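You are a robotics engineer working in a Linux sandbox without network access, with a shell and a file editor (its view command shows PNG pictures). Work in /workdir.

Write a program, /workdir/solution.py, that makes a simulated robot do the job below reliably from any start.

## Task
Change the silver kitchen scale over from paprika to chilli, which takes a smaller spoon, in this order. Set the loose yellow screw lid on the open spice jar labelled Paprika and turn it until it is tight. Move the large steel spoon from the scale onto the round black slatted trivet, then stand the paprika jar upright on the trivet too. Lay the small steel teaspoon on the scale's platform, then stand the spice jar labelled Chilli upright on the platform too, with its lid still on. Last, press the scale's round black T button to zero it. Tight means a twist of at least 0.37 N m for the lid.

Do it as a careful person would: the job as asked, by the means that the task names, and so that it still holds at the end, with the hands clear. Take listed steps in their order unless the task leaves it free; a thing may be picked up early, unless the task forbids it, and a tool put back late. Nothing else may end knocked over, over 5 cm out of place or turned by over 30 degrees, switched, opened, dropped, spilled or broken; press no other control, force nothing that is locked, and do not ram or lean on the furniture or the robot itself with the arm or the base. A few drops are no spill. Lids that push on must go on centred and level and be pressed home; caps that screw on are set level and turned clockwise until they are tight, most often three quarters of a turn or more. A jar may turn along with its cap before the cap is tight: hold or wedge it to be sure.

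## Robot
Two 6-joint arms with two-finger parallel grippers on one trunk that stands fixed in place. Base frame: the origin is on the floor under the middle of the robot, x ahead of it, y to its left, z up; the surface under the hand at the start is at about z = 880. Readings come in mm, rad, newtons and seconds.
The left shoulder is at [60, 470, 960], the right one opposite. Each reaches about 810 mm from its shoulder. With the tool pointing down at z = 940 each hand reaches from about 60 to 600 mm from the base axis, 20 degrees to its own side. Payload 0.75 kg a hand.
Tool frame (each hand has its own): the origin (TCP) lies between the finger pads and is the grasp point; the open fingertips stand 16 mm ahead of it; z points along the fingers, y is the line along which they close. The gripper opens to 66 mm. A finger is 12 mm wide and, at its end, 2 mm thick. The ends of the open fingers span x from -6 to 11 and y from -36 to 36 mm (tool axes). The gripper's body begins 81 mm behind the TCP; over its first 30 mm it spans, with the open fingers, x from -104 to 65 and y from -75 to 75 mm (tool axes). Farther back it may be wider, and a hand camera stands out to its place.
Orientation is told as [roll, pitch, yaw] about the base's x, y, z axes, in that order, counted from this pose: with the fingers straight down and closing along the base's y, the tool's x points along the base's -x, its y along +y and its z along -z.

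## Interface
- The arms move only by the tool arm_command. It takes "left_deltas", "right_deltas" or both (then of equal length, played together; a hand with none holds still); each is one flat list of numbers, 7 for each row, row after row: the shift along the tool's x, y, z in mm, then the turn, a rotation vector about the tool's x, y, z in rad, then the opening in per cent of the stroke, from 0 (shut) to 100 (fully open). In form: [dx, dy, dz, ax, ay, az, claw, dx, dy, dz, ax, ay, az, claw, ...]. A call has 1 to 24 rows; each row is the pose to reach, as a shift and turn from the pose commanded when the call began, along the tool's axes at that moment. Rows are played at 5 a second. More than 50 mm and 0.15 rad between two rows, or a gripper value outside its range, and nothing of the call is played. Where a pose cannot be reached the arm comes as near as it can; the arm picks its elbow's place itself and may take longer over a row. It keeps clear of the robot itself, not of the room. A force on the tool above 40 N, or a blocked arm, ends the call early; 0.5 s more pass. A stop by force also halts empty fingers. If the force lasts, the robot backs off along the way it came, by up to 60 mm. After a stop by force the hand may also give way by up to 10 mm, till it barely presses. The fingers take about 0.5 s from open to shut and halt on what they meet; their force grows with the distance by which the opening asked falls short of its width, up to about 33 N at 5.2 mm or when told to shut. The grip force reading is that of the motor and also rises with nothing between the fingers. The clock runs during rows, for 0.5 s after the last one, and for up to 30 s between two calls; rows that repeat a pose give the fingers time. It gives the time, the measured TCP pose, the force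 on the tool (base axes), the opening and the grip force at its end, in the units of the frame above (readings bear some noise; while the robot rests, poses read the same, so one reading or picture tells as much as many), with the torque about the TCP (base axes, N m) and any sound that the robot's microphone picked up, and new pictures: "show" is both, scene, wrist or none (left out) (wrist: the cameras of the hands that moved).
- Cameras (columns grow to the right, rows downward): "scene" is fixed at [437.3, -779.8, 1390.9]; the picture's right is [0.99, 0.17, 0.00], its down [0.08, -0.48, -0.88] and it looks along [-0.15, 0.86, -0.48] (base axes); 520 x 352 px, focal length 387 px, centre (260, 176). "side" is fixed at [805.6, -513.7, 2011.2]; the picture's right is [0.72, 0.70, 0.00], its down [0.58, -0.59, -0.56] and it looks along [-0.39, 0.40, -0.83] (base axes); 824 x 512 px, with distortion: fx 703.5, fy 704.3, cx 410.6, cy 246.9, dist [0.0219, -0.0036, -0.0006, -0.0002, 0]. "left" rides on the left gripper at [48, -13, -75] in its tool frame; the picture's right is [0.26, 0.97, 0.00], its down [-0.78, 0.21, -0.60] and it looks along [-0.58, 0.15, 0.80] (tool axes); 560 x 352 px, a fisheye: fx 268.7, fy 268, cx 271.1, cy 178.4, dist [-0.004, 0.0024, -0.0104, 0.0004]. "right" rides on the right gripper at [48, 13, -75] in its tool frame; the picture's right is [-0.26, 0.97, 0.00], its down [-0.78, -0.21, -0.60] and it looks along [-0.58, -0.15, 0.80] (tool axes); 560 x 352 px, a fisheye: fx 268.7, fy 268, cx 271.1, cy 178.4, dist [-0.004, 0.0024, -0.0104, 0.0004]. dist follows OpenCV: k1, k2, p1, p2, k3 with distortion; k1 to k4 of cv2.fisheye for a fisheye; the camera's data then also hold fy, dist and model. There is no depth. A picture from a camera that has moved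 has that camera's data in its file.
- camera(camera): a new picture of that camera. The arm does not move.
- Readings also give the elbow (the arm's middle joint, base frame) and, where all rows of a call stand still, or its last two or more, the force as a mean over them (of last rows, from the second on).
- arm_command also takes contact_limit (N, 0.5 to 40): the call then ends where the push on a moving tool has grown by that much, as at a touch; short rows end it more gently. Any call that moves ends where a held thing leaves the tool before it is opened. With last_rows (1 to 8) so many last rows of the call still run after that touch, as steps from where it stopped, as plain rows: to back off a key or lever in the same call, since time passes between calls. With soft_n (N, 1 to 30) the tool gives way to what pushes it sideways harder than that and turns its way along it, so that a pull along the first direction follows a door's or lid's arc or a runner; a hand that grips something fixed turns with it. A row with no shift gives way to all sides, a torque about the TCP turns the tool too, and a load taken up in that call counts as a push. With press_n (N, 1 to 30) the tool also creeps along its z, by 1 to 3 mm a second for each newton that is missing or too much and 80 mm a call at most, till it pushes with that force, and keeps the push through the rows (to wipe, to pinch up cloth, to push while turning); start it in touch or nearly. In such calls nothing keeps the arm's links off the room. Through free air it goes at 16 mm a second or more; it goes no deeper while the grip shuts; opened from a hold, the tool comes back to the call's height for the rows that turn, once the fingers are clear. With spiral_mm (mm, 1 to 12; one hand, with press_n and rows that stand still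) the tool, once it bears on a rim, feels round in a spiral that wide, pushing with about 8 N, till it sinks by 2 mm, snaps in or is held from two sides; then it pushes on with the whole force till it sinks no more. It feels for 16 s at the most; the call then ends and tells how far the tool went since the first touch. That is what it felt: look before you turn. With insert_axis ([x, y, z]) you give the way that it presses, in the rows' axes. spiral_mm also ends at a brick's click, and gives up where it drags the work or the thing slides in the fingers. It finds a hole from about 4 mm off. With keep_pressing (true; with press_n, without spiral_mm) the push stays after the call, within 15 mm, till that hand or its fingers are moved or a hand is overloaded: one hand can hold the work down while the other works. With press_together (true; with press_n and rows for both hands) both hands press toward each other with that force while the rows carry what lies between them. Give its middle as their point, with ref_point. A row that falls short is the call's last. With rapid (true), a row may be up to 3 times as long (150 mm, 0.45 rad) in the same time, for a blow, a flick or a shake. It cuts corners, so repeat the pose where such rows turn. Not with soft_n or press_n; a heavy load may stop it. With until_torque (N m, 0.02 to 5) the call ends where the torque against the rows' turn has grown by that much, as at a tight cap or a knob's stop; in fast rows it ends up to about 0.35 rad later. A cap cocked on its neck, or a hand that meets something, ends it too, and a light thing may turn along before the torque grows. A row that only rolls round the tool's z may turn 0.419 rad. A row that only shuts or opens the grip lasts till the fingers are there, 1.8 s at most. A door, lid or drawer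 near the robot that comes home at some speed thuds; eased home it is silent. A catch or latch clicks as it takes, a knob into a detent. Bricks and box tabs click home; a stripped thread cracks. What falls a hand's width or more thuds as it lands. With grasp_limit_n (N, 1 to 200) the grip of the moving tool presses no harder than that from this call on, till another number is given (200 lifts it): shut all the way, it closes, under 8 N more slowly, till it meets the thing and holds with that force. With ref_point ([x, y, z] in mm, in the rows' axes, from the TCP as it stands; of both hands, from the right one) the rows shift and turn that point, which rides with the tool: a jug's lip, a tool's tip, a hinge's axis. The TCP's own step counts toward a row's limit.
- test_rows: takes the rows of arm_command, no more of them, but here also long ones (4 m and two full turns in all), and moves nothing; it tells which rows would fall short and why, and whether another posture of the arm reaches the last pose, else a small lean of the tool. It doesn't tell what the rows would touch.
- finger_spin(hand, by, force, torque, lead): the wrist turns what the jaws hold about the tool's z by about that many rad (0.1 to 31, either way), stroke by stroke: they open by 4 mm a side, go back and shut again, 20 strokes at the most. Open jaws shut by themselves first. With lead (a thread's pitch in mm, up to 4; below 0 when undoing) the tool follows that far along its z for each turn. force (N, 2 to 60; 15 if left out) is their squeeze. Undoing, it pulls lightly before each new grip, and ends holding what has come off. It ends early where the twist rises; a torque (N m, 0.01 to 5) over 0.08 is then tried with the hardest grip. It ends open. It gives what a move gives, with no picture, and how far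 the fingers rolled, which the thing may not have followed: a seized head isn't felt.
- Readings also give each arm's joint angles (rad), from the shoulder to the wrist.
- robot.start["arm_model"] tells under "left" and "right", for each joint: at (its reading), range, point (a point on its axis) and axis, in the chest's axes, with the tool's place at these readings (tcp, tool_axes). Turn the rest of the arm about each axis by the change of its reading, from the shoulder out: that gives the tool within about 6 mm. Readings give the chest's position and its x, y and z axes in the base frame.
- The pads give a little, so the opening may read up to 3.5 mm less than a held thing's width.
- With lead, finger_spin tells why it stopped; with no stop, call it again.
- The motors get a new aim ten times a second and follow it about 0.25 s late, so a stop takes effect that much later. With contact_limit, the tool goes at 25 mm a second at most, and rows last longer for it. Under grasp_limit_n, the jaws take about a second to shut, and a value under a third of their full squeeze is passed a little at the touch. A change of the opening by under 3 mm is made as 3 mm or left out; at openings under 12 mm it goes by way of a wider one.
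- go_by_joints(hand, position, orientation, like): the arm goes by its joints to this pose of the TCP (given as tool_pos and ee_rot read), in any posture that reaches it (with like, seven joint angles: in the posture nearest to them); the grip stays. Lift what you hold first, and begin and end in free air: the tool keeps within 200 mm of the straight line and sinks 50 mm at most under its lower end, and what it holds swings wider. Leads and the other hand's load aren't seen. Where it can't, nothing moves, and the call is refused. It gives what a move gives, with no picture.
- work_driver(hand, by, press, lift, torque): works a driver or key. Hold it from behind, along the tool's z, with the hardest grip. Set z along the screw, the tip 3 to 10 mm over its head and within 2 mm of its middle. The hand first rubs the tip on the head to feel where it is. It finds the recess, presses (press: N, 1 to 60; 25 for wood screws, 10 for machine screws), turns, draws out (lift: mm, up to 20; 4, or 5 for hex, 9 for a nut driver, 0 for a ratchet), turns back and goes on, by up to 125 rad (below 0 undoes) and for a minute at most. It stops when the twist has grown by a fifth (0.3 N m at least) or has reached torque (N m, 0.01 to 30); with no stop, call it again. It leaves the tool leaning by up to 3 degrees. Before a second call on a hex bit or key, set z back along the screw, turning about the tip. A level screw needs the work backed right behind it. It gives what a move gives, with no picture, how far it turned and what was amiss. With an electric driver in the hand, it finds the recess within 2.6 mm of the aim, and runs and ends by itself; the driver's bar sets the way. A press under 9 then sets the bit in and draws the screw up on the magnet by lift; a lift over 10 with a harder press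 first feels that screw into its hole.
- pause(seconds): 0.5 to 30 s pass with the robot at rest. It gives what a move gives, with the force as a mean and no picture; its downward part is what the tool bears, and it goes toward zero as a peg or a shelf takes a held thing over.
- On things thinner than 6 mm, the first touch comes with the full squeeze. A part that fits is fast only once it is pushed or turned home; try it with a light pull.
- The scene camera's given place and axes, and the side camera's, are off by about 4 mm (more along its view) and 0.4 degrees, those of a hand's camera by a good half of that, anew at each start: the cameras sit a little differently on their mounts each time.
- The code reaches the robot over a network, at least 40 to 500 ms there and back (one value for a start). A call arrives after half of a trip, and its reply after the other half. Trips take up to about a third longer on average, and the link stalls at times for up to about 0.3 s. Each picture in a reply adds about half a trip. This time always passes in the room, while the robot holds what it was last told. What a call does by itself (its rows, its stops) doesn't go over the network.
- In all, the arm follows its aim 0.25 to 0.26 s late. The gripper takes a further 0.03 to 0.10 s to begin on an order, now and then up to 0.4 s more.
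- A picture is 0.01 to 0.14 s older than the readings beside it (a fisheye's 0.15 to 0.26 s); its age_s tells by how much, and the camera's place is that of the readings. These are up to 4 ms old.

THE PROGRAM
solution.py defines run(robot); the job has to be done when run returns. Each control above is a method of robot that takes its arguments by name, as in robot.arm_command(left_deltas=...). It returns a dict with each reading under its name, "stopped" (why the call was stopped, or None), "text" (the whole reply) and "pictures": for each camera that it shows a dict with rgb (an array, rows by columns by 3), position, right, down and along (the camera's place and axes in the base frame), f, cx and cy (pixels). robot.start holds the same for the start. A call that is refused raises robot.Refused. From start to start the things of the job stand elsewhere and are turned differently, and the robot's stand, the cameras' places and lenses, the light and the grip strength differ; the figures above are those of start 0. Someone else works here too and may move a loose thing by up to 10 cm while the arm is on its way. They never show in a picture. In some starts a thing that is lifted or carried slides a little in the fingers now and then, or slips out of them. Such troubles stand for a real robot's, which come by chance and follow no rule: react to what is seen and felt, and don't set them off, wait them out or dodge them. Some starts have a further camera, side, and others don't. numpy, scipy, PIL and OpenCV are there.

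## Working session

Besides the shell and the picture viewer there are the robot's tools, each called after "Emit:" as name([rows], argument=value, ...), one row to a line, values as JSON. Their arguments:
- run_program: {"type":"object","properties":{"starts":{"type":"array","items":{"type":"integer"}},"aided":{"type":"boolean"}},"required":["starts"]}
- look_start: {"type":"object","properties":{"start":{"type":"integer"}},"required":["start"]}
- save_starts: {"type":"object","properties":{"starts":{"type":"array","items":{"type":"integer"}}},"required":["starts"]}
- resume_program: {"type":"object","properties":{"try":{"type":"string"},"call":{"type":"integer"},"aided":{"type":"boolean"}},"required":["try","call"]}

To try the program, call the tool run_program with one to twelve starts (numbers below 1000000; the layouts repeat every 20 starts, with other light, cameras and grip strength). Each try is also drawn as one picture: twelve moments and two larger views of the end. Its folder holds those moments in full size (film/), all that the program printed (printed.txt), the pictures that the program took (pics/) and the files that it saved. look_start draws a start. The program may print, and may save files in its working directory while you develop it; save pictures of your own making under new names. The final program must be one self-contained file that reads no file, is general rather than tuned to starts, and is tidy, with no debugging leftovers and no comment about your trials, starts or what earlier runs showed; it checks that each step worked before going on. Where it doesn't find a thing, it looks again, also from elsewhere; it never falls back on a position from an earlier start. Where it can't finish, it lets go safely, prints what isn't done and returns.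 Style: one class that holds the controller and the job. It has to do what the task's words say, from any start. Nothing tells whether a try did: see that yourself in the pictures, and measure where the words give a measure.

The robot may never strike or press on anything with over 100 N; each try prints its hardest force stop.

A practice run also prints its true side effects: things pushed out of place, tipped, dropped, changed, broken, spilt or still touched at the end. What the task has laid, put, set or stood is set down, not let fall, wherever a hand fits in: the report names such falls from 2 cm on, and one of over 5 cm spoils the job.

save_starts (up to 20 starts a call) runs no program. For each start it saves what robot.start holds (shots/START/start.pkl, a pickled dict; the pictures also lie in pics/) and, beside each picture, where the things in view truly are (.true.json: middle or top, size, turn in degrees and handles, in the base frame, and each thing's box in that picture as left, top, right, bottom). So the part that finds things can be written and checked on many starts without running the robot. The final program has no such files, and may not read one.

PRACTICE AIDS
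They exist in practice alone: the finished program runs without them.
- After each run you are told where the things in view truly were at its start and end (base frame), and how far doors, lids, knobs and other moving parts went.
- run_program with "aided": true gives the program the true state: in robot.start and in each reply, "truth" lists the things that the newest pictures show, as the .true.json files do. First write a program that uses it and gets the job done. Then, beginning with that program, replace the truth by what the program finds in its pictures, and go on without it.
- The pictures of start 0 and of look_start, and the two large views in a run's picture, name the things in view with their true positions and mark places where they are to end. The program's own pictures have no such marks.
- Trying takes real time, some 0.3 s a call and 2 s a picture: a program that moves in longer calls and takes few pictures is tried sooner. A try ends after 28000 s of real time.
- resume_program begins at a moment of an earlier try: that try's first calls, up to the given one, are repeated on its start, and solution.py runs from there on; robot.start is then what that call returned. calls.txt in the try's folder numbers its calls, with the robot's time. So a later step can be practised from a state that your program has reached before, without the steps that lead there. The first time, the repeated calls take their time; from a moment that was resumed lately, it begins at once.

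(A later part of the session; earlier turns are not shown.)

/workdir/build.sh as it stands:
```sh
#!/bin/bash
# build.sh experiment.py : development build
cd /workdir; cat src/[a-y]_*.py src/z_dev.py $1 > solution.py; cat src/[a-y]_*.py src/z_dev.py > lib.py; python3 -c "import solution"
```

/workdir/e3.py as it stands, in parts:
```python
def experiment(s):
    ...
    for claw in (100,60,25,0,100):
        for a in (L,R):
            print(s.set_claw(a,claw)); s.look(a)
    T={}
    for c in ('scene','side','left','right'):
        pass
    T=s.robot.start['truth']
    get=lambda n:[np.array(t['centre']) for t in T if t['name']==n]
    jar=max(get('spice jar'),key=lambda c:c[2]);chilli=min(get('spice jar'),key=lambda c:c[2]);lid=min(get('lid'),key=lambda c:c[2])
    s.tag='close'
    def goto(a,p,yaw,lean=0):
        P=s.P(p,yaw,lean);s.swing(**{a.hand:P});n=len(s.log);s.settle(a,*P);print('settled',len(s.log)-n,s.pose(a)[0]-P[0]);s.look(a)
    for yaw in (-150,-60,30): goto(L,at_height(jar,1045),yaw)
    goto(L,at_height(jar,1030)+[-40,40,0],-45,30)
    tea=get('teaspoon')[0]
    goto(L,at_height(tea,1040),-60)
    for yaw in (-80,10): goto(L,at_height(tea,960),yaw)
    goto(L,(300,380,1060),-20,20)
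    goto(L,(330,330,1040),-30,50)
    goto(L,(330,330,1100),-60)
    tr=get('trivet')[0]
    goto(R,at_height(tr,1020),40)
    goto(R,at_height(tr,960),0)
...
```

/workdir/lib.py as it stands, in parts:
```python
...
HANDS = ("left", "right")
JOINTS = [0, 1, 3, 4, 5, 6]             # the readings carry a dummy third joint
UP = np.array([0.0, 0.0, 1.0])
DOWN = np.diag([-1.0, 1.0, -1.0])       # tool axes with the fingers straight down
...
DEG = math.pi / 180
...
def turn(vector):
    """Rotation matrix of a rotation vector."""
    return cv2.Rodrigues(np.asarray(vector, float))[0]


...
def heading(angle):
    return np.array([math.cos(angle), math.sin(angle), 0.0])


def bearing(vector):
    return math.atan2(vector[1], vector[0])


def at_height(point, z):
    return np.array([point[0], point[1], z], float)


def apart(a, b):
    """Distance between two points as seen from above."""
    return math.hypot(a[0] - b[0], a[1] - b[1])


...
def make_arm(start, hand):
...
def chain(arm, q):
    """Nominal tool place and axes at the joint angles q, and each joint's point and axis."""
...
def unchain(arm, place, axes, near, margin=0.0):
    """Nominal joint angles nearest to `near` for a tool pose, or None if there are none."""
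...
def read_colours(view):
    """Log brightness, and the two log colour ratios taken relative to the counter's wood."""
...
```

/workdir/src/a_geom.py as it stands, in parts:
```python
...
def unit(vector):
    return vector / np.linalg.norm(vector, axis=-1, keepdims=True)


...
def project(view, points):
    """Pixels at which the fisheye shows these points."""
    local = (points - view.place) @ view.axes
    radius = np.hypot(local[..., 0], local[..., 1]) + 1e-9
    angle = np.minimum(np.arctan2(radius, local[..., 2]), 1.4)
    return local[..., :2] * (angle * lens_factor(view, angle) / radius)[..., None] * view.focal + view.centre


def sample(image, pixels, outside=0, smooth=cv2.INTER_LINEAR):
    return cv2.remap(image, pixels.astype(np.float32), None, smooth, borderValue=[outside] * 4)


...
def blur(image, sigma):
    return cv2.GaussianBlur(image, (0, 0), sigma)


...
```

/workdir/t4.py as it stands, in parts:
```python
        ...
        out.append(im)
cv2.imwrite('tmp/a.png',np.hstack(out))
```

```bash
cd /workdir; cat > t5.py <<'E'
from lib import *
import sys
for f in sys.argv[1:]:
  D=pickle.load(open(f,'rb'));S=D['start']
  for h in HANDS:
    a=make_arm(S,h);q0=np.array(S[h+'_joint angles'])[JOINTS]
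    p=np.array(S[h+'_tool_pos']);R=DOWN.copy()
    rows=[]
    for c,k,o,_ in D['log']:
        if h+'_deltas' not in k: continue
        r=np.array(k[h+'_deltas'][-7:]);p=p+R@r[:3];R=R@turn(r[3:6])
        q=np.array(o[h+'_joint angles'])[JOINTS];qc=unchain(a,p,R,q)
        pl,_,P,A=chain(a,q)
        rows.append(np.r_[np.degrees(q-q0),np.degrees(qc-q),apart((P[2]+P[4]+pl)/3,P[1]),apart((P[4]+pl)/2,P[2]),apart(pl,P[4]),np.degrees(q[4])]);q0=q
    M=np.array(rows)
    print(h)
    for j in range(6):
        s=''
        for name,m in (('big+',M[:,j]>1.5),('big-',M[:,j]<-1.5),('sm+',(M[:,j]>.15)&(M[:,j]<1.5)),('sm-',(M[:,j]<-.15)&(M[:,j]>-1.5))):
            m=m&(abs(M[:,15])>25)
            if m.sum(): s+=' %s n=%2d %5.2f +-%4.2f'%(name,m.sum(),M[m,6+j].mean(),M[m,6+j].std())
        print(j,s)
    for j,c in ((1,12),(2,13)):
      for sg in (1,-1):
        m=M[:,j]*sg>0.3;o=np.argsort(M[m,c]);print(j,sg,' '.join('%d:%.1f'%(x,y) for x,y in zip(M[m,c][o],M[m,6+j][o])))
E
python3 t5.py runs/004_start0/log.pkl
```

```text
left
0  big+ n= 5  0.34 +-0.16 big- n= 4  0.09 +-0.23 sm+ n= 9  0.34 +-0.32 sm- n= 6  0.32 +-0.28
1  big+ n= 5  0.22 +-0.38 big- n= 6 -1.12 +-0.25 sm+ n=10  0.46 +-0.19 sm- n= 9 -1.30 +-0.46
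2  big+ n= 8  0.81 +-0.33 big- n= 5  0.15 +-0.30 sm+ n=11  0.73 +-0.36 sm- n=10 -0.16 +-0.33
3  big+ n= 4 -0.07 +-0.15 big- n= 4 -0.39 +-0.12 sm+ n=14 -0.23 +-0.44 sm- n=11 -0.37 +-0.44
4  big+ n= 5 -0.49 +-0.22 big- n= 6 -1.10 +-0.40 sm+ n= 8 -0.64 +-0.33 sm- n=12 -0.97 +-0.38
5  big+ n= 5  0.61 +-0.22 big- n=11  0.13 +-0.54 sm+ n=17  0.66 +-0.63 sm- n=10  0.17 +-0.22
1 1 101:0.7 106:0.3 199:0.5 204:-0.0 204:1.0 208:0.6 231:0.3 306:0.1 344:-0.1 353:0.1 355:0.1
1 -1 99:-0.6 104:-0.9 105:-1.0 106:-1.3 176:-1.3 196:-1.2 197:-1.0 200:-1.5 201:-1.1 206:-1.0 229:-1.3 352:-1.9 354:-1.8
2 1 277:0.3 277:0.3 289:1.2 294:1.0 294:1.4 294:0.5 295:0.5 307:0.9 330:0.9 331:1.1 331:1.2 339:0.5 341:0.8 367:0.8 367:1.1 367:0.8
2 -1 278:-0.1 278:-0.4 290:0.3 294:0.3 294:0.5 295:0.1 295:-0.4 295:-0.5 295:0.3 296:0.4 331:-0.1
right
0  big+ n= 3  0.39 +-0.13 big- n= 5  0.35 +-0.20 sm+ n= 5  0.23 +-0.20 sm- n= 4  0.12 +-0.37
1  big+ n= 6  0.38 +-0.39 big- n= 4 -0.92 +-0.44 sm+ n= 5  0.81 +-0.38 sm- n= 5 -1.75 +-0.45
2  big+ n= 8  0.72 +-0.31 big- n= 3  0.39 +-0.63 sm+ n= 4  0.65 +-0.16 sm- n= 7  0.03 +-0.21
3  big+ n= 5 -0.38 +-0.27 big- n= 2 -0.39 +-0.11 sm+ n= 5 -0.23 +-0.28 sm- n= 4 -0.30 +-0.21
4  big+ n= 3 -0.71 +-0.39 big- n= 9 -1.16 +-0.29 sm+ n= 3 -1.20 +-0.29 sm- n= 3 -1.36 +-0.16
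5  big+ n= 6  0.53 +-0.18 big- n= 9  0.28 +-0.27 sm+ n= 3  0.47 +-0.33 sm- n= 5  0.10 +-0.17
1 1 154:1.5 195:0.3 230:0.6 230:0.8 242:0.8 245:1.1 247:0.9 247:0.8 345:-0.3 414:0.1 417:0.2
1 -1 143:-0.3 174:-0.9 201:-0.9 243:-0.9 297:-1.5 412:-1.8 414:-2.1
2 1 282:0.5 290:0.5 296:1.4 297:0.6 298:0.5 298:0.7 298:0.6 314:1.0 314:0.5 314:0.6 359:0.5 362:0.3 362:0.6 364:0.7
2 -1 289:1.2 298:-0.0 298:-0.3 298:0.1 298:-0.4 308:0.2 312:0.4 313:0.4 363:-0.4
```

```bash
cd /workdir; cat > t6.py <<'E'
from lib import *
import sys
from scipy.optimize import least_squares
D=pickle.load(open(sys.argv[1],'rb'));S=D['start']
rd=lambda o,h:(np.array(o[h+'_tool_pos']),Rotation.from_euler('xyz',o[h+'_ee_rot']).as_matrix()@DOWN)
for h in HANDS:
  for mode in ('cmd','meas','meas_shift'):
   for useik in (0,1):
    a=make_arm(S,h)
    def track(x):
        q0=np.array(S[h+'_joint angles'])[JOINTS]
        p=np.array(S[h+'_tool_pos'])+x[:3];R=turn(x[3:6])@DOWN;Rm=rd(S,h)[1];rows=[];side=np.zeros(6)
        for c,k,o,_ in D['log']:
            if h+'_deltas' not in k: continue
            r=np.array(k[h+'_deltas'][-7:])
            if mode=='cmd': p=p+R@r[:3];R=R@turn(r[3:6])
            elif mode=='meas': p=p+Rm@r[:3];R=turn(Rm@r[3:6])@R
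            else: p=p+Rm@r[:3];R=R@turn(r[3:6])
            q=np.array(o[h+'_joint angles'])[JOINTS];Rm=rd(o,h)[1]
            if useik: q=unchain(a,*rd(o,h),q)
            qc=unchain(a,p,R,q)
            if qc is None: qc=q
            rows.append(np.r_[np.degrees(q-q0),np.degrees(qc-q),np.degrees(q[4])]);q0=q
        M=np.array(rows);res=[];sd=[];mu=[]
        for j in range(6):
            rr=[]
            for sg in (1,-1):
                m=(M[:,j]*sg>0.2)&(abs(M[:,12])>25);rr+=list(M[m,6+j]-M[m,6+j].mean());mu.append(M[m,6+j].mean())
            res+=rr;sd.append(np.std(rr))
        return np.array(res),np.array(sd),np.array(mu)
    r,sd,mu=track(np.zeros(6));print(h,mode,useik,sd,mu)
E
python3 t6.py runs/004_start0/log.pkl; python3 - <<'E'
import pickle,numpy as np
S,D=pickle.load(open('runs/003_start0/log.pkl','rb'))
for d,o in D[102:112]+D[-4:]: print(o['left_joint angles'],o['left_tool_pos'],o['left_ee_rot'])
E
```

```text
left cmd 0 [0.25 0.36 0.35 0.42 0.35 0.51] [ 0.28  0.25  0.36 -1.23  0.77 -0.05 -0.22 -0.38 -0.58 -1.01  0.67  0.15]
left cmd 1 [0.21 0.37 0.33 0.38 0.35 0.45] [ 0.28  0.2   0.38 -1.19  0.78 -0.07 -0.22 -0.33 -0.58 -1.01  0.63  0.13]
left meas 0 [0.76 1.03 1.01 1.53 1.53 1.18] [ 0.26  0.02 -0.5  -2.59  1.82  0.49 -0.01 -0.35 -1.64 -2.36  1.01  0.31]
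left meas 1 [0.76 1.05 1.   1.52 1.54 1.14] [ 0.33 -0.06 -0.44 -2.55  1.88  0.47  0.   -0.21 -1.64 -2.36  1.09  0.29]
left meas_shift 0 [0.24 0.29 0.46 0.52 0.51 0.62] [ 0.38  0.19  0.03 -1.52  0.6  -0.2  -0.31 -0.43 -0.17 -0.6   0.85  0.28]
left meas_shift 1 [0.21 0.3  0.46 0.48 0.49 0.55] [ 0.37  0.15  0.07 -1.49  0.61 -0.22 -0.3  -0.38 -0.17 -0.6   0.81  0.26]
right cmd 0 [0.24 0.52 0.35 0.23 0.3  0.25] [ 0.31  0.18  0.52 -1.32  0.69  0.14 -0.26 -0.24 -0.83 -1.19  0.51  0.23]
right cmd 1 [0.28 0.5  0.36 0.3  0.33 0.24] [ 0.26  0.27  0.51 -1.36  0.74  0.19 -0.33 -0.28 -0.85 -1.17  0.43  0.23]
right meas 0 [0.23 0.52 0.47 0.4  0.48 0.14] [ 0.11 -0.09  0.71 -1.17 -0.34 -1.14  0.51  0.43  0.55  0.01  0.46  0.24]
right meas 1 [0.24 0.49 0.49 0.39 0.48 0.17] [ 0.06 -0.04  0.69 -1.21 -0.3  -1.12  0.46  0.36  0.52  0.05  0.43  0.24]
right meas_shift 0 [0.22 0.5  0.47 0.33 0.45 0.35] [ 0.43  0.3   0.5  -1.31 -0.19 -0.86 -0.32 -0.26  0.22 -0.27  0.78  0.44]
right meas_shift 1 [0.27 0.48 0.48 0.44 0.45 0.32] [ 0.39  0.39  0.49 -1.35 -0.15 -0.84 -0.44 -0.29  0.19 -0.23  0.64  0.44]
[0.874, 0.218, 0.0, 1.258, 0.003, 1.662, 0.862] [330.5, 145.3, 1068.8] [-0.005, -0.002, -0.012]
[0.874, 0.218, 0.0, 1.257, 0.002, 1.663, 0.848] [330.5, 145.4, 1069.3] [-0.005, -0.002, -0.026]
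[0.874, 0.218, 0.0, 1.257, 0.002, 1.665, 0.833] [330.7, 145.7, 1069.4] [-0.003, -0.002, -0.04]
[0.874, 0.218, 0.0, 1.255, 0.002, 1.667, 0.819] [330.7, 145.9, 1069.6] [-0.003, -0.002, -0.056]
[0.874, 0.218, 0.0, 1.255, 0.002, 1.665, 0.803] [330.9, 145.6, 1069.6] [-0.004, -0.002, -0.07]
[0.874, 0.218, 0.0, 1.253, 0.002, 1.667, 0.81] [331.0, 145.8, 1070.2] [-0.003, -0.001, -0.064]
[0.874, 0.22, 0.0, 1.251, 0.0, 1.667, 0.824] [331.1, 145.8, 1070.3] [-0.003, -0.003, -0.05]
[0.874, 0.22, 0.0, 1.251, 0.0, 1.667, 0.838] [331.3, 145.8, 1070.3] [-0.004, -0.004, -0.036]
[0.874, 0.22, 0.0, 1.251, 0.0, 1.667, 0.853] [331.3, 145.7, 1070.2] [-0.003, -0.003, -0.021]
[0.874, 0.22, 0.0, 1.257, 0.0, 1.66, 0.867] [331.4, 145.2, 1068.4] [-0.003, -0.005, -0.007]
[0.52, -0.265, 0.0, 2.121, 0.003, 1.274, 0.524] [293.4, 335.6, 981.2] [-0.009, -0.009, 0.007]
[0.52, -0.265, 0.0, 2.121, 0.003, 1.274, 0.524] [293.4, 335.6, 981.2] [-0.009, -0.009, 0.007]
[0.52, -0.265, 0.0, 2.121, 0.003, 1.274, 0.524] [293.4, 335.6, 981.3] [-0.009, -0.009, 0.007]
[0.518, -0.265, 0.0, 2.121, 0.003, 1.274, 0.524] [293.4, 335.7, 981.3] [-0.009, -0.009, 0.007]
```

```bash
cd /workdir; cat > vs.py <<'E'
# vs.py run cols scale idx... : sheet of logged views
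import sys,pickle,cv2,numpy as np
D=pickle.load(open(f'runs/{sys.argv[1]}/log.pkl','rb'));cols=int(sys.argv[2]);sc=float(sys.argv[3])
ims=[]
for k in sys.argv[4:]:
    v=D['views'][int(k)];im=cv2.resize(v.rgb[:,:,::-1],None,fx=sc,fy=sc,interpolation=cv2.INTER_AREA if sc<1 else cv2.INTER_CUBIC)
    t=f'{k} {v.arm.hand} {v.tag}';cv2.putText(im,t,(4,14),0,0.5,(0,0,0),3);cv2.putText(im,t,(4,14),0,0.5,(0,255,255),1);ims.append(im)
H,W=ims[0].shape[:2];rows=(len(ims)+cols-1)//cols
M=np.zeros((rows*H,cols*W,3),np.uint8)
for k,im in enumerate(ims): M[k//cols*H:k//cols*H+H,k%cols*W:k%cols*W+W]=im
cv2.imwrite('tmp/a.png',M)
E
python3 vs.py 004_start0 3 1 12 14 16 20 21 23 25 26 28 31 33 36
```

```text
(no output)
```

View /workdir/tmp/a.png

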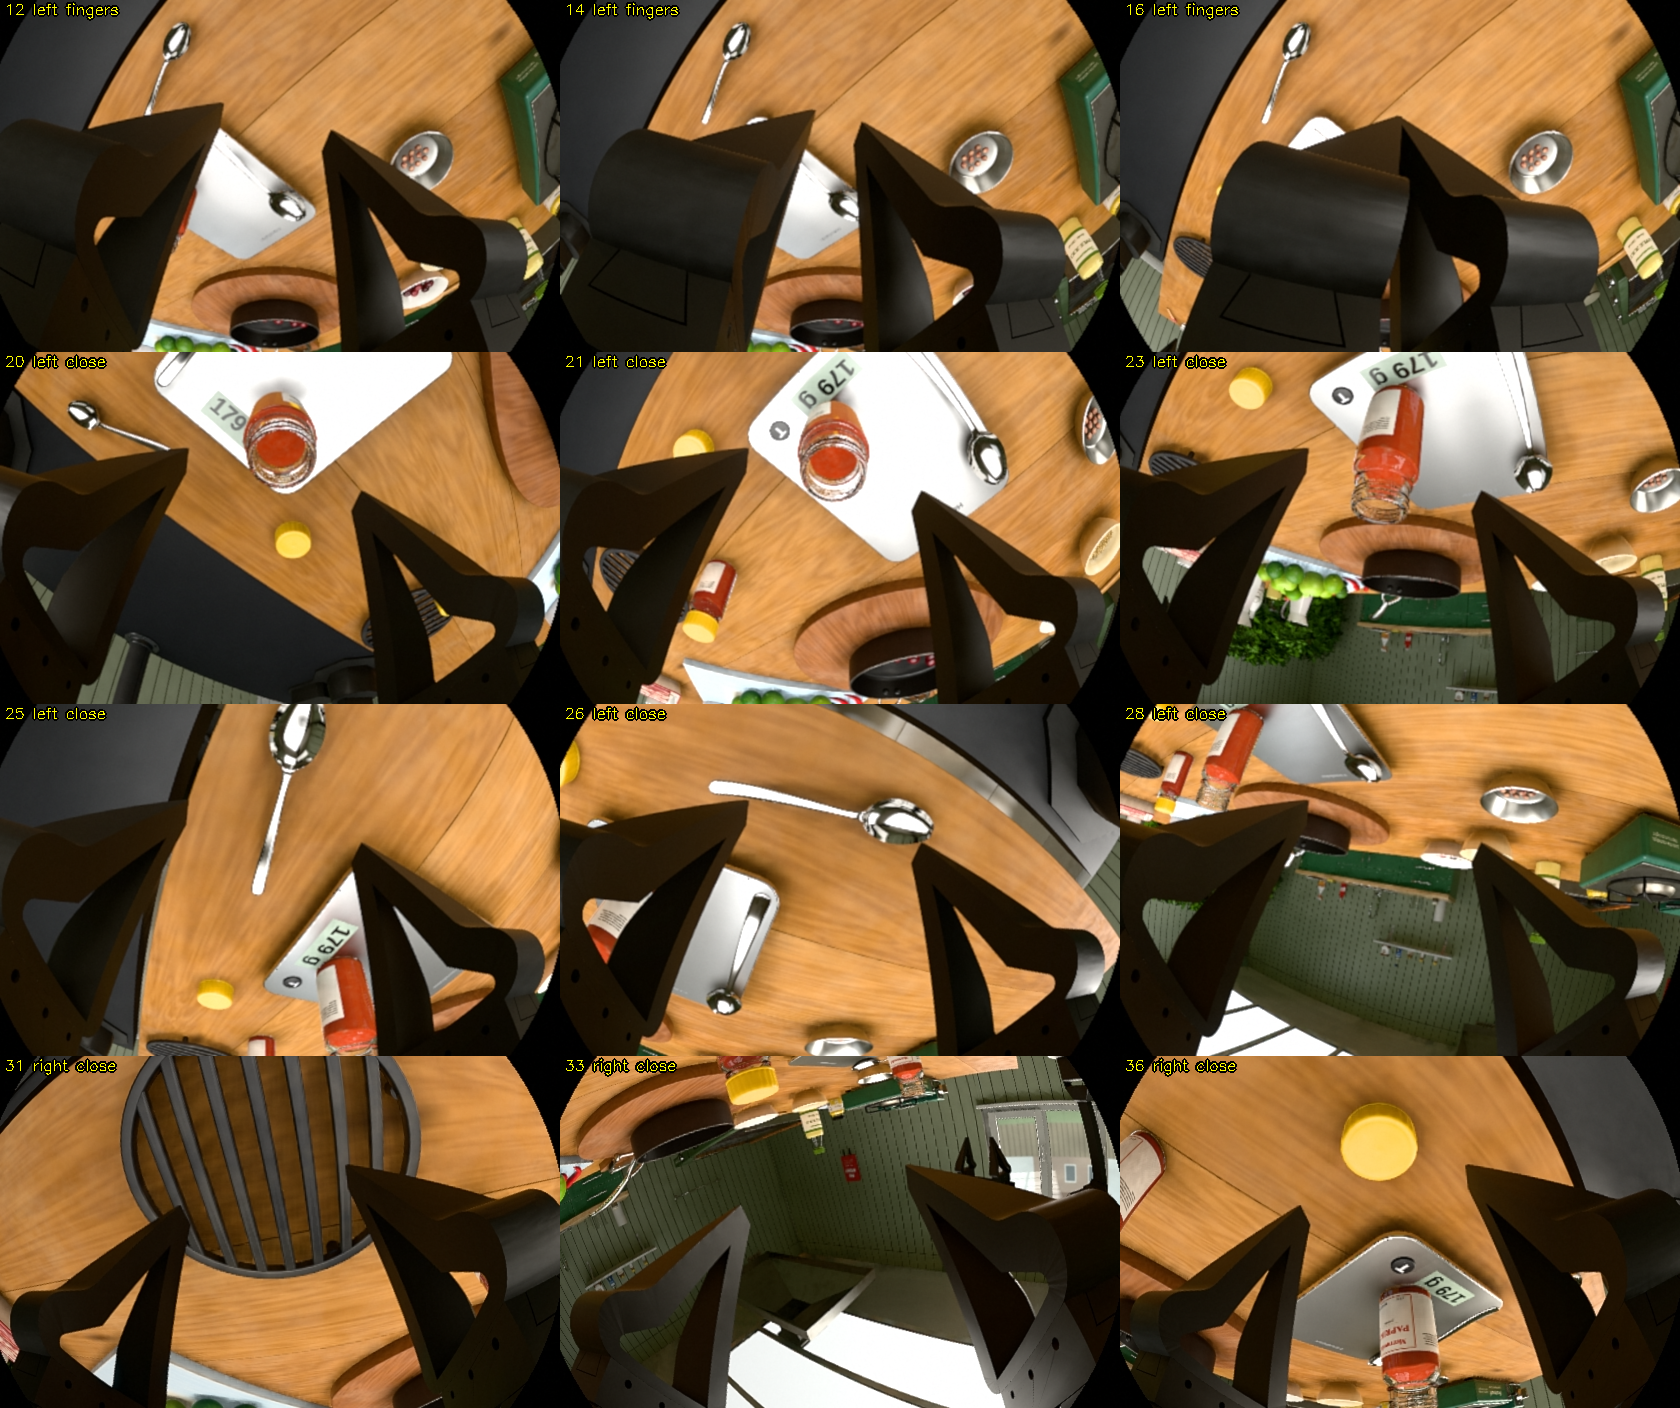

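```bash
cd /workdir; cat >> src/a_geom.py <<'E'


# ------------------------------------------------------------ fitting outlines

def find_steps(image, pixels, normals, reach):
    """Along each normal, the offset and size of the image's steepest fall within `reach` pixels."""
    offsets = np.arange(-reach - 1, reach + 1.01, 0.5)
    profile = sample(image, pixels[:, None] + normals[:, None] * offsets[:, None], np.nan)
    fall = np.nan_to_num(profile[:, :-2] - profile[:, 2:])
    best = fall[:, 1:-1].argmax(1) + 1
    before, peak, after = (fall[np.arange(len(fall)), best + k] for k in (-1, 0, 1))
    fine = np.clip((before - after) / np.minimum(before - 2 * peak + after, -1e-6) / 2, -0.5, 0.5)
    return offsets[best + 1] + 0.5 * fine, np.where((peak >= before) & (peak >= after), peak, 0)


def fit_outline(outline, guess, spread, images, reaches, least_step):
    """Fit the parameters of an outline to the edges in some pictures.

    outline(parameters) gives, for each picture, the outline's pixels and pixels just outside
    them; the pictures are brighter inside. Gives the parameters and the share of points that fit.
    """
    guess, spread = np.array(guess, float), np.array(spread, float)
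    x = guess.copy()
    for reach in reaches:
        drawn = outline(x)
        normals = [unit(outside - pixels) for pixels, outside in drawn]
        found = [find_steps(image, pixels, n, reach) for image, (pixels, _), n in zip(images, drawn, normals)]
        miss, step = (np.concatenate(part) for part in zip(*found))
        slope = np.array([np.concatenate([((moved[0] - base[0]) * n).sum(1)
                                          for moved, base, n in zip(outline(x + nudge), drawn, normals)])
                          for nudge in np.diag(spread * 0.01)]).T * 100
        change = np.zeros(len(x))
        for tolerance in (max(reach / 2, 0.7), max(reach / 4, 0.7), max(reach / 8, 0.7)):
            weight = (step > least_step) / (1 + ((miss - slope @ change) / tolerance) ** 2) ** 2 / tolerance ** 2
            change = np.linalg.solve(slope.T @ (slope * weight[:, None]) + np.eye(len(x)),
                                     slope.T @ (miss * weight) + (guess - x) / spread)
        x = x + change * spread
    return x, float(np.mean((step > least_step) & (abs(miss - slope @ change) < 1.2)))
E
./build.sh e3.py; cat > t7.py <<'E'
from lib import *
D=pickle.load(open('runs/004_start0/log.pkl','rb'))
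out=[]
for h in HANDS:
    V=[v for v in D['views'][10:20] if v.arm.hand==h][:3]
    a=V[0].arm
    for v in V: v.place=np.array([47.6,-12.6 if h=='left' else 12.6,-74.6]);v.axes=a.camera_axes
    imgs=[-np.sqrt(blur(v.rgb[...,0].astype(np.float32),0.5)) for v in V]
    for s in (-1,1):
        def outline(x):
            r=[]
            for v in V:
                g=v.gap/2
                A=np.array([x[0],s*(g+x[1]),x[2]]);B=np.array([x[3],s*(g+x[1]),x[4]])
                C=np.array([x[5],s*(g+x[6]),-15]);E=np.array([x[7],s*(g+x[8]),-5])
                P=[];O=[];cen=project(v,(A+B+C+E)/4)
                for p,q,n in ((A,B,8),(B,C,20),(A,E,20)):
                    t=np.linspace(.15,.85,n)[:,None];u=project(v,p+t*(q-p));d=unit(u[-1]-u[0]);nn=np.array([d[1],-d[0]])
                    if nn@(u.mean(0)-cen)<0: nn=-nn
                    P.append(u);O.append(u+nn)
                r.append((np.vstack(P),np.vstack(O)))
            return r
        x,f=fit_outline(outline,[9,0,16,-2,16,-7,0,16,2],[3,2,3,3,3,4,3,4,3],imgs,[14,10,6,3,2,2],0.5)
        print(h,s,x,f,[v.gap for v in V])
        for v,(P,O) in zip(V,outline(x)):
            c=P[:8].mean(0).astype(int);im=cv2.resize(v.rgb[c[1]-25:c[1]+55,c[0]-35:c[0]+35,::-1],None,fx=4,fy=4,interpolation=cv2.INTER_CUBIC)
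            for p in P: cv2.circle(im,tuple(((p-c+[35.5,25.5])*4).astype(int)),1,(0,255,0),-1)
            out.append(im)
cv2.imwrite('tmp/a.png',np.vstack([np.hstack(out[:6]),np.hstack(out[6:])]))
E
python3 t7.py
```

```text
left -1 [11.66  0.38 15.12  1.68 14.22 -9.14  3.32 15.1  10.66] 0.9930555555555556 [66.0, 40.0, 17.0]
left 1 [11.49 -0.05 14.49  1.47 14.23 -7.96  2.31 15.97  7.09] 0.9930555555555556 [66.0, 40.0, 17.0]
right -1 [  6.72   3.6   15.74  -3.49  16.02 -13.71   6.24  11.7   10.31] 1.0 [66.0, 40.0, 17.0]
right 1 [  6.43  -3.46  17.56  -4.38  15.76 -14.51  -0.46  10.26   7.91] 0.8472222222222222 [66.0, 40.0, 17.0]
```

View /workdir/tmp/a.png

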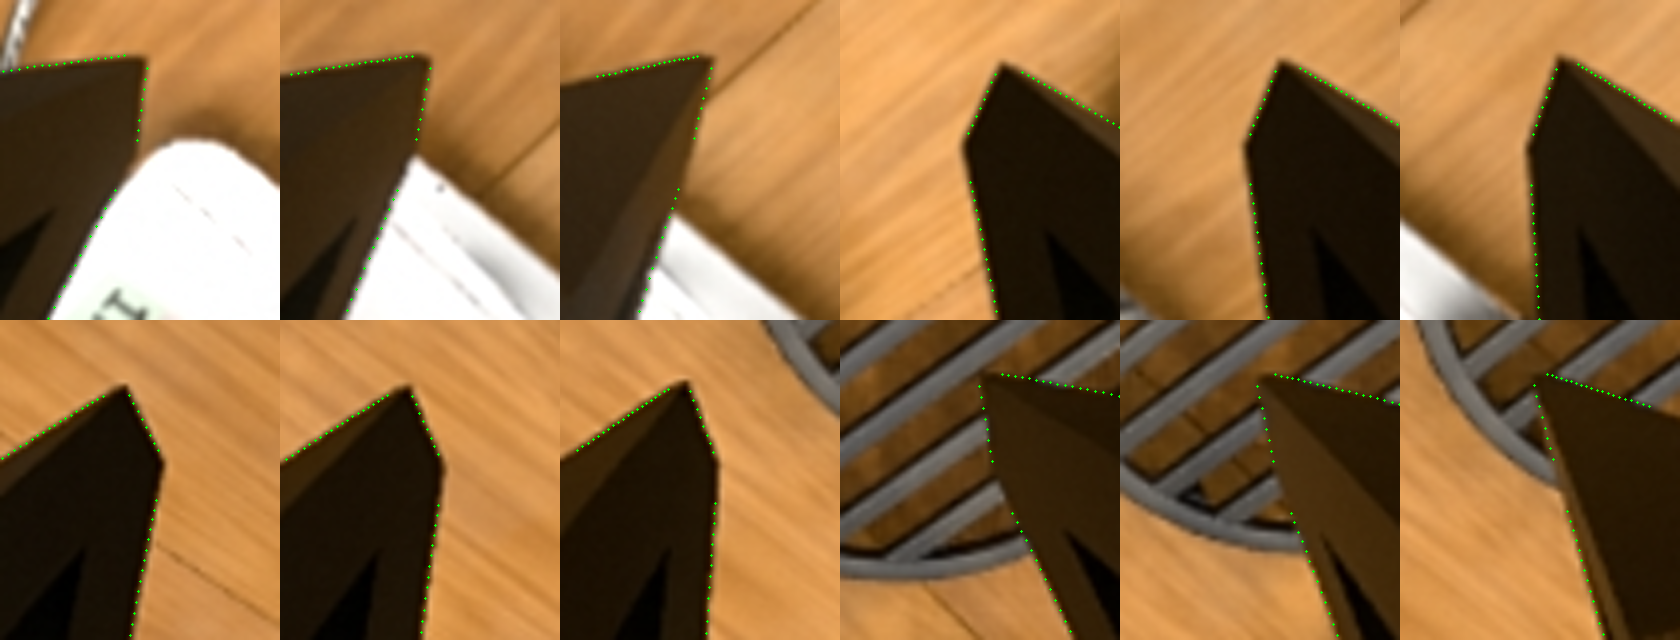

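```bash
cd /workdir; cat > dv.py <<'E'
from lib import *
import glob,json
def load(run):
    D=pickle.load(open(f'runs/{run}/log.pkl','rb'))
    for v in D['views']: read_colours(v)
    return D
def truth(n):
    T={}
    for f in glob.glob(f'shots/{n%20}/pics/*.true.json'):
        for t in json.load(open(f))['things']:
            c=t.get('centre',t.get('top'));k=t['name']
            if k=='spice jar': k='paprika' if c[2]>940 else 'chilli'
            if k=='lid' and c[2]>900: continue
            T[k]=(np.array(c),t.get('yaw',0)*DEG)
    return T
def patch(v,c,ex,ey,w,h,s=3,grid=10):
    a=(np.arange(int(w*s))/s-w/2);b=(h/2-np.arange(int(h*s))/s)
    G=np.array(c)+a[None,:,None]*ex+b[:,None,None]*ey
    im=sample(v.rgb,project(v,G),smooth=cv2.INTER_CUBIC)[:,:,::-1].copy()
    if grid:
        for i in np.arange(-(w//2//grid)*grid,w/2,grid):
            for j in np.arange(-(h//2//grid)*grid,h/2,grid):
                cv2.circle(im,(int((i+w/2)*s),int((h/2-j)*s)),1,(255,0,0) if i%50 and j%50 else (255,255,0),-1)
    return im
def tile(ims,cols,name='tmp/a.png'):
    H=max(i.shape[0] for i in ims);W=max(i.shape[1] for i in ims);rows=(len(ims)+cols-1)//cols
    M=np.zeros((rows*H,cols*W,3),np.uint8)
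    for k,im in enumerate(ims):
        if im.ndim==2: im=im[...,None]
        M[k//cols*H:k//cols*H+im.shape[0],k%cols*W:k%cols*W+im.shape[1]]=im
    cv2.imwrite(name,M)
E
cat > t8.py <<'E'
from dv import *
D=load('004_start0');V=D['views'];T=truth(0)
ims=[]
c,y=T['teaspoon']
for k in (24,25,26): ims.append(patch(V[k],at_height(c,888),heading(y),heading(y+90*DEG),200,50,4))
ims.append(patch(V[20],c,heading(y),UP,200,50,4))
c,y=T['spoon']
for k in (21,23,26): ims.append(patch(V[k],at_height(c,908),heading(y),heading(y+90*DEG),200,50,4))
ims.append(patch(V[36],c,heading(y),UP,200,50,4))
tile(ims,2,'tmp/b.png')
ims=[]
for k,n in ((36,'paprika'),(23,'paprika'),(25,'paprika'),(34,'chilli'),(32,'chilli')):
    c=T[n][0];b=bearing(c-V[k].place);ims.append(patch(V[k],c,heading(b-90*DEG),UP,80,130,4))
a=np.hstack(ims)
ims=[patch(V[30],at_height(T['trivet'][0],897),heading(T['trivet'][1]),heading(T['trivet'][1]+90*DEG),200,200,2.6),patch(V[4],at_height(T['kitchen scale'][0],898),heading(-90*DEG),heading(0),200,240,2.16),patch(V[36],at_height(T['lid'][0],898),heading(0),heading(90*DEG),60,60,8.66)]
b=np.hstack([i[:518] for i in ims]);c=cv2.imread('tmp/b.png')
pad=lambda i:np.pad(i,((0,0),(0,1600-i.shape[1]),(0,0)))
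cv2.imwrite('tmp/a.png',np.vstack([pad(c),pad(a),pad(b)]))
E
python3 t8.py
```

```text
(no output)
```

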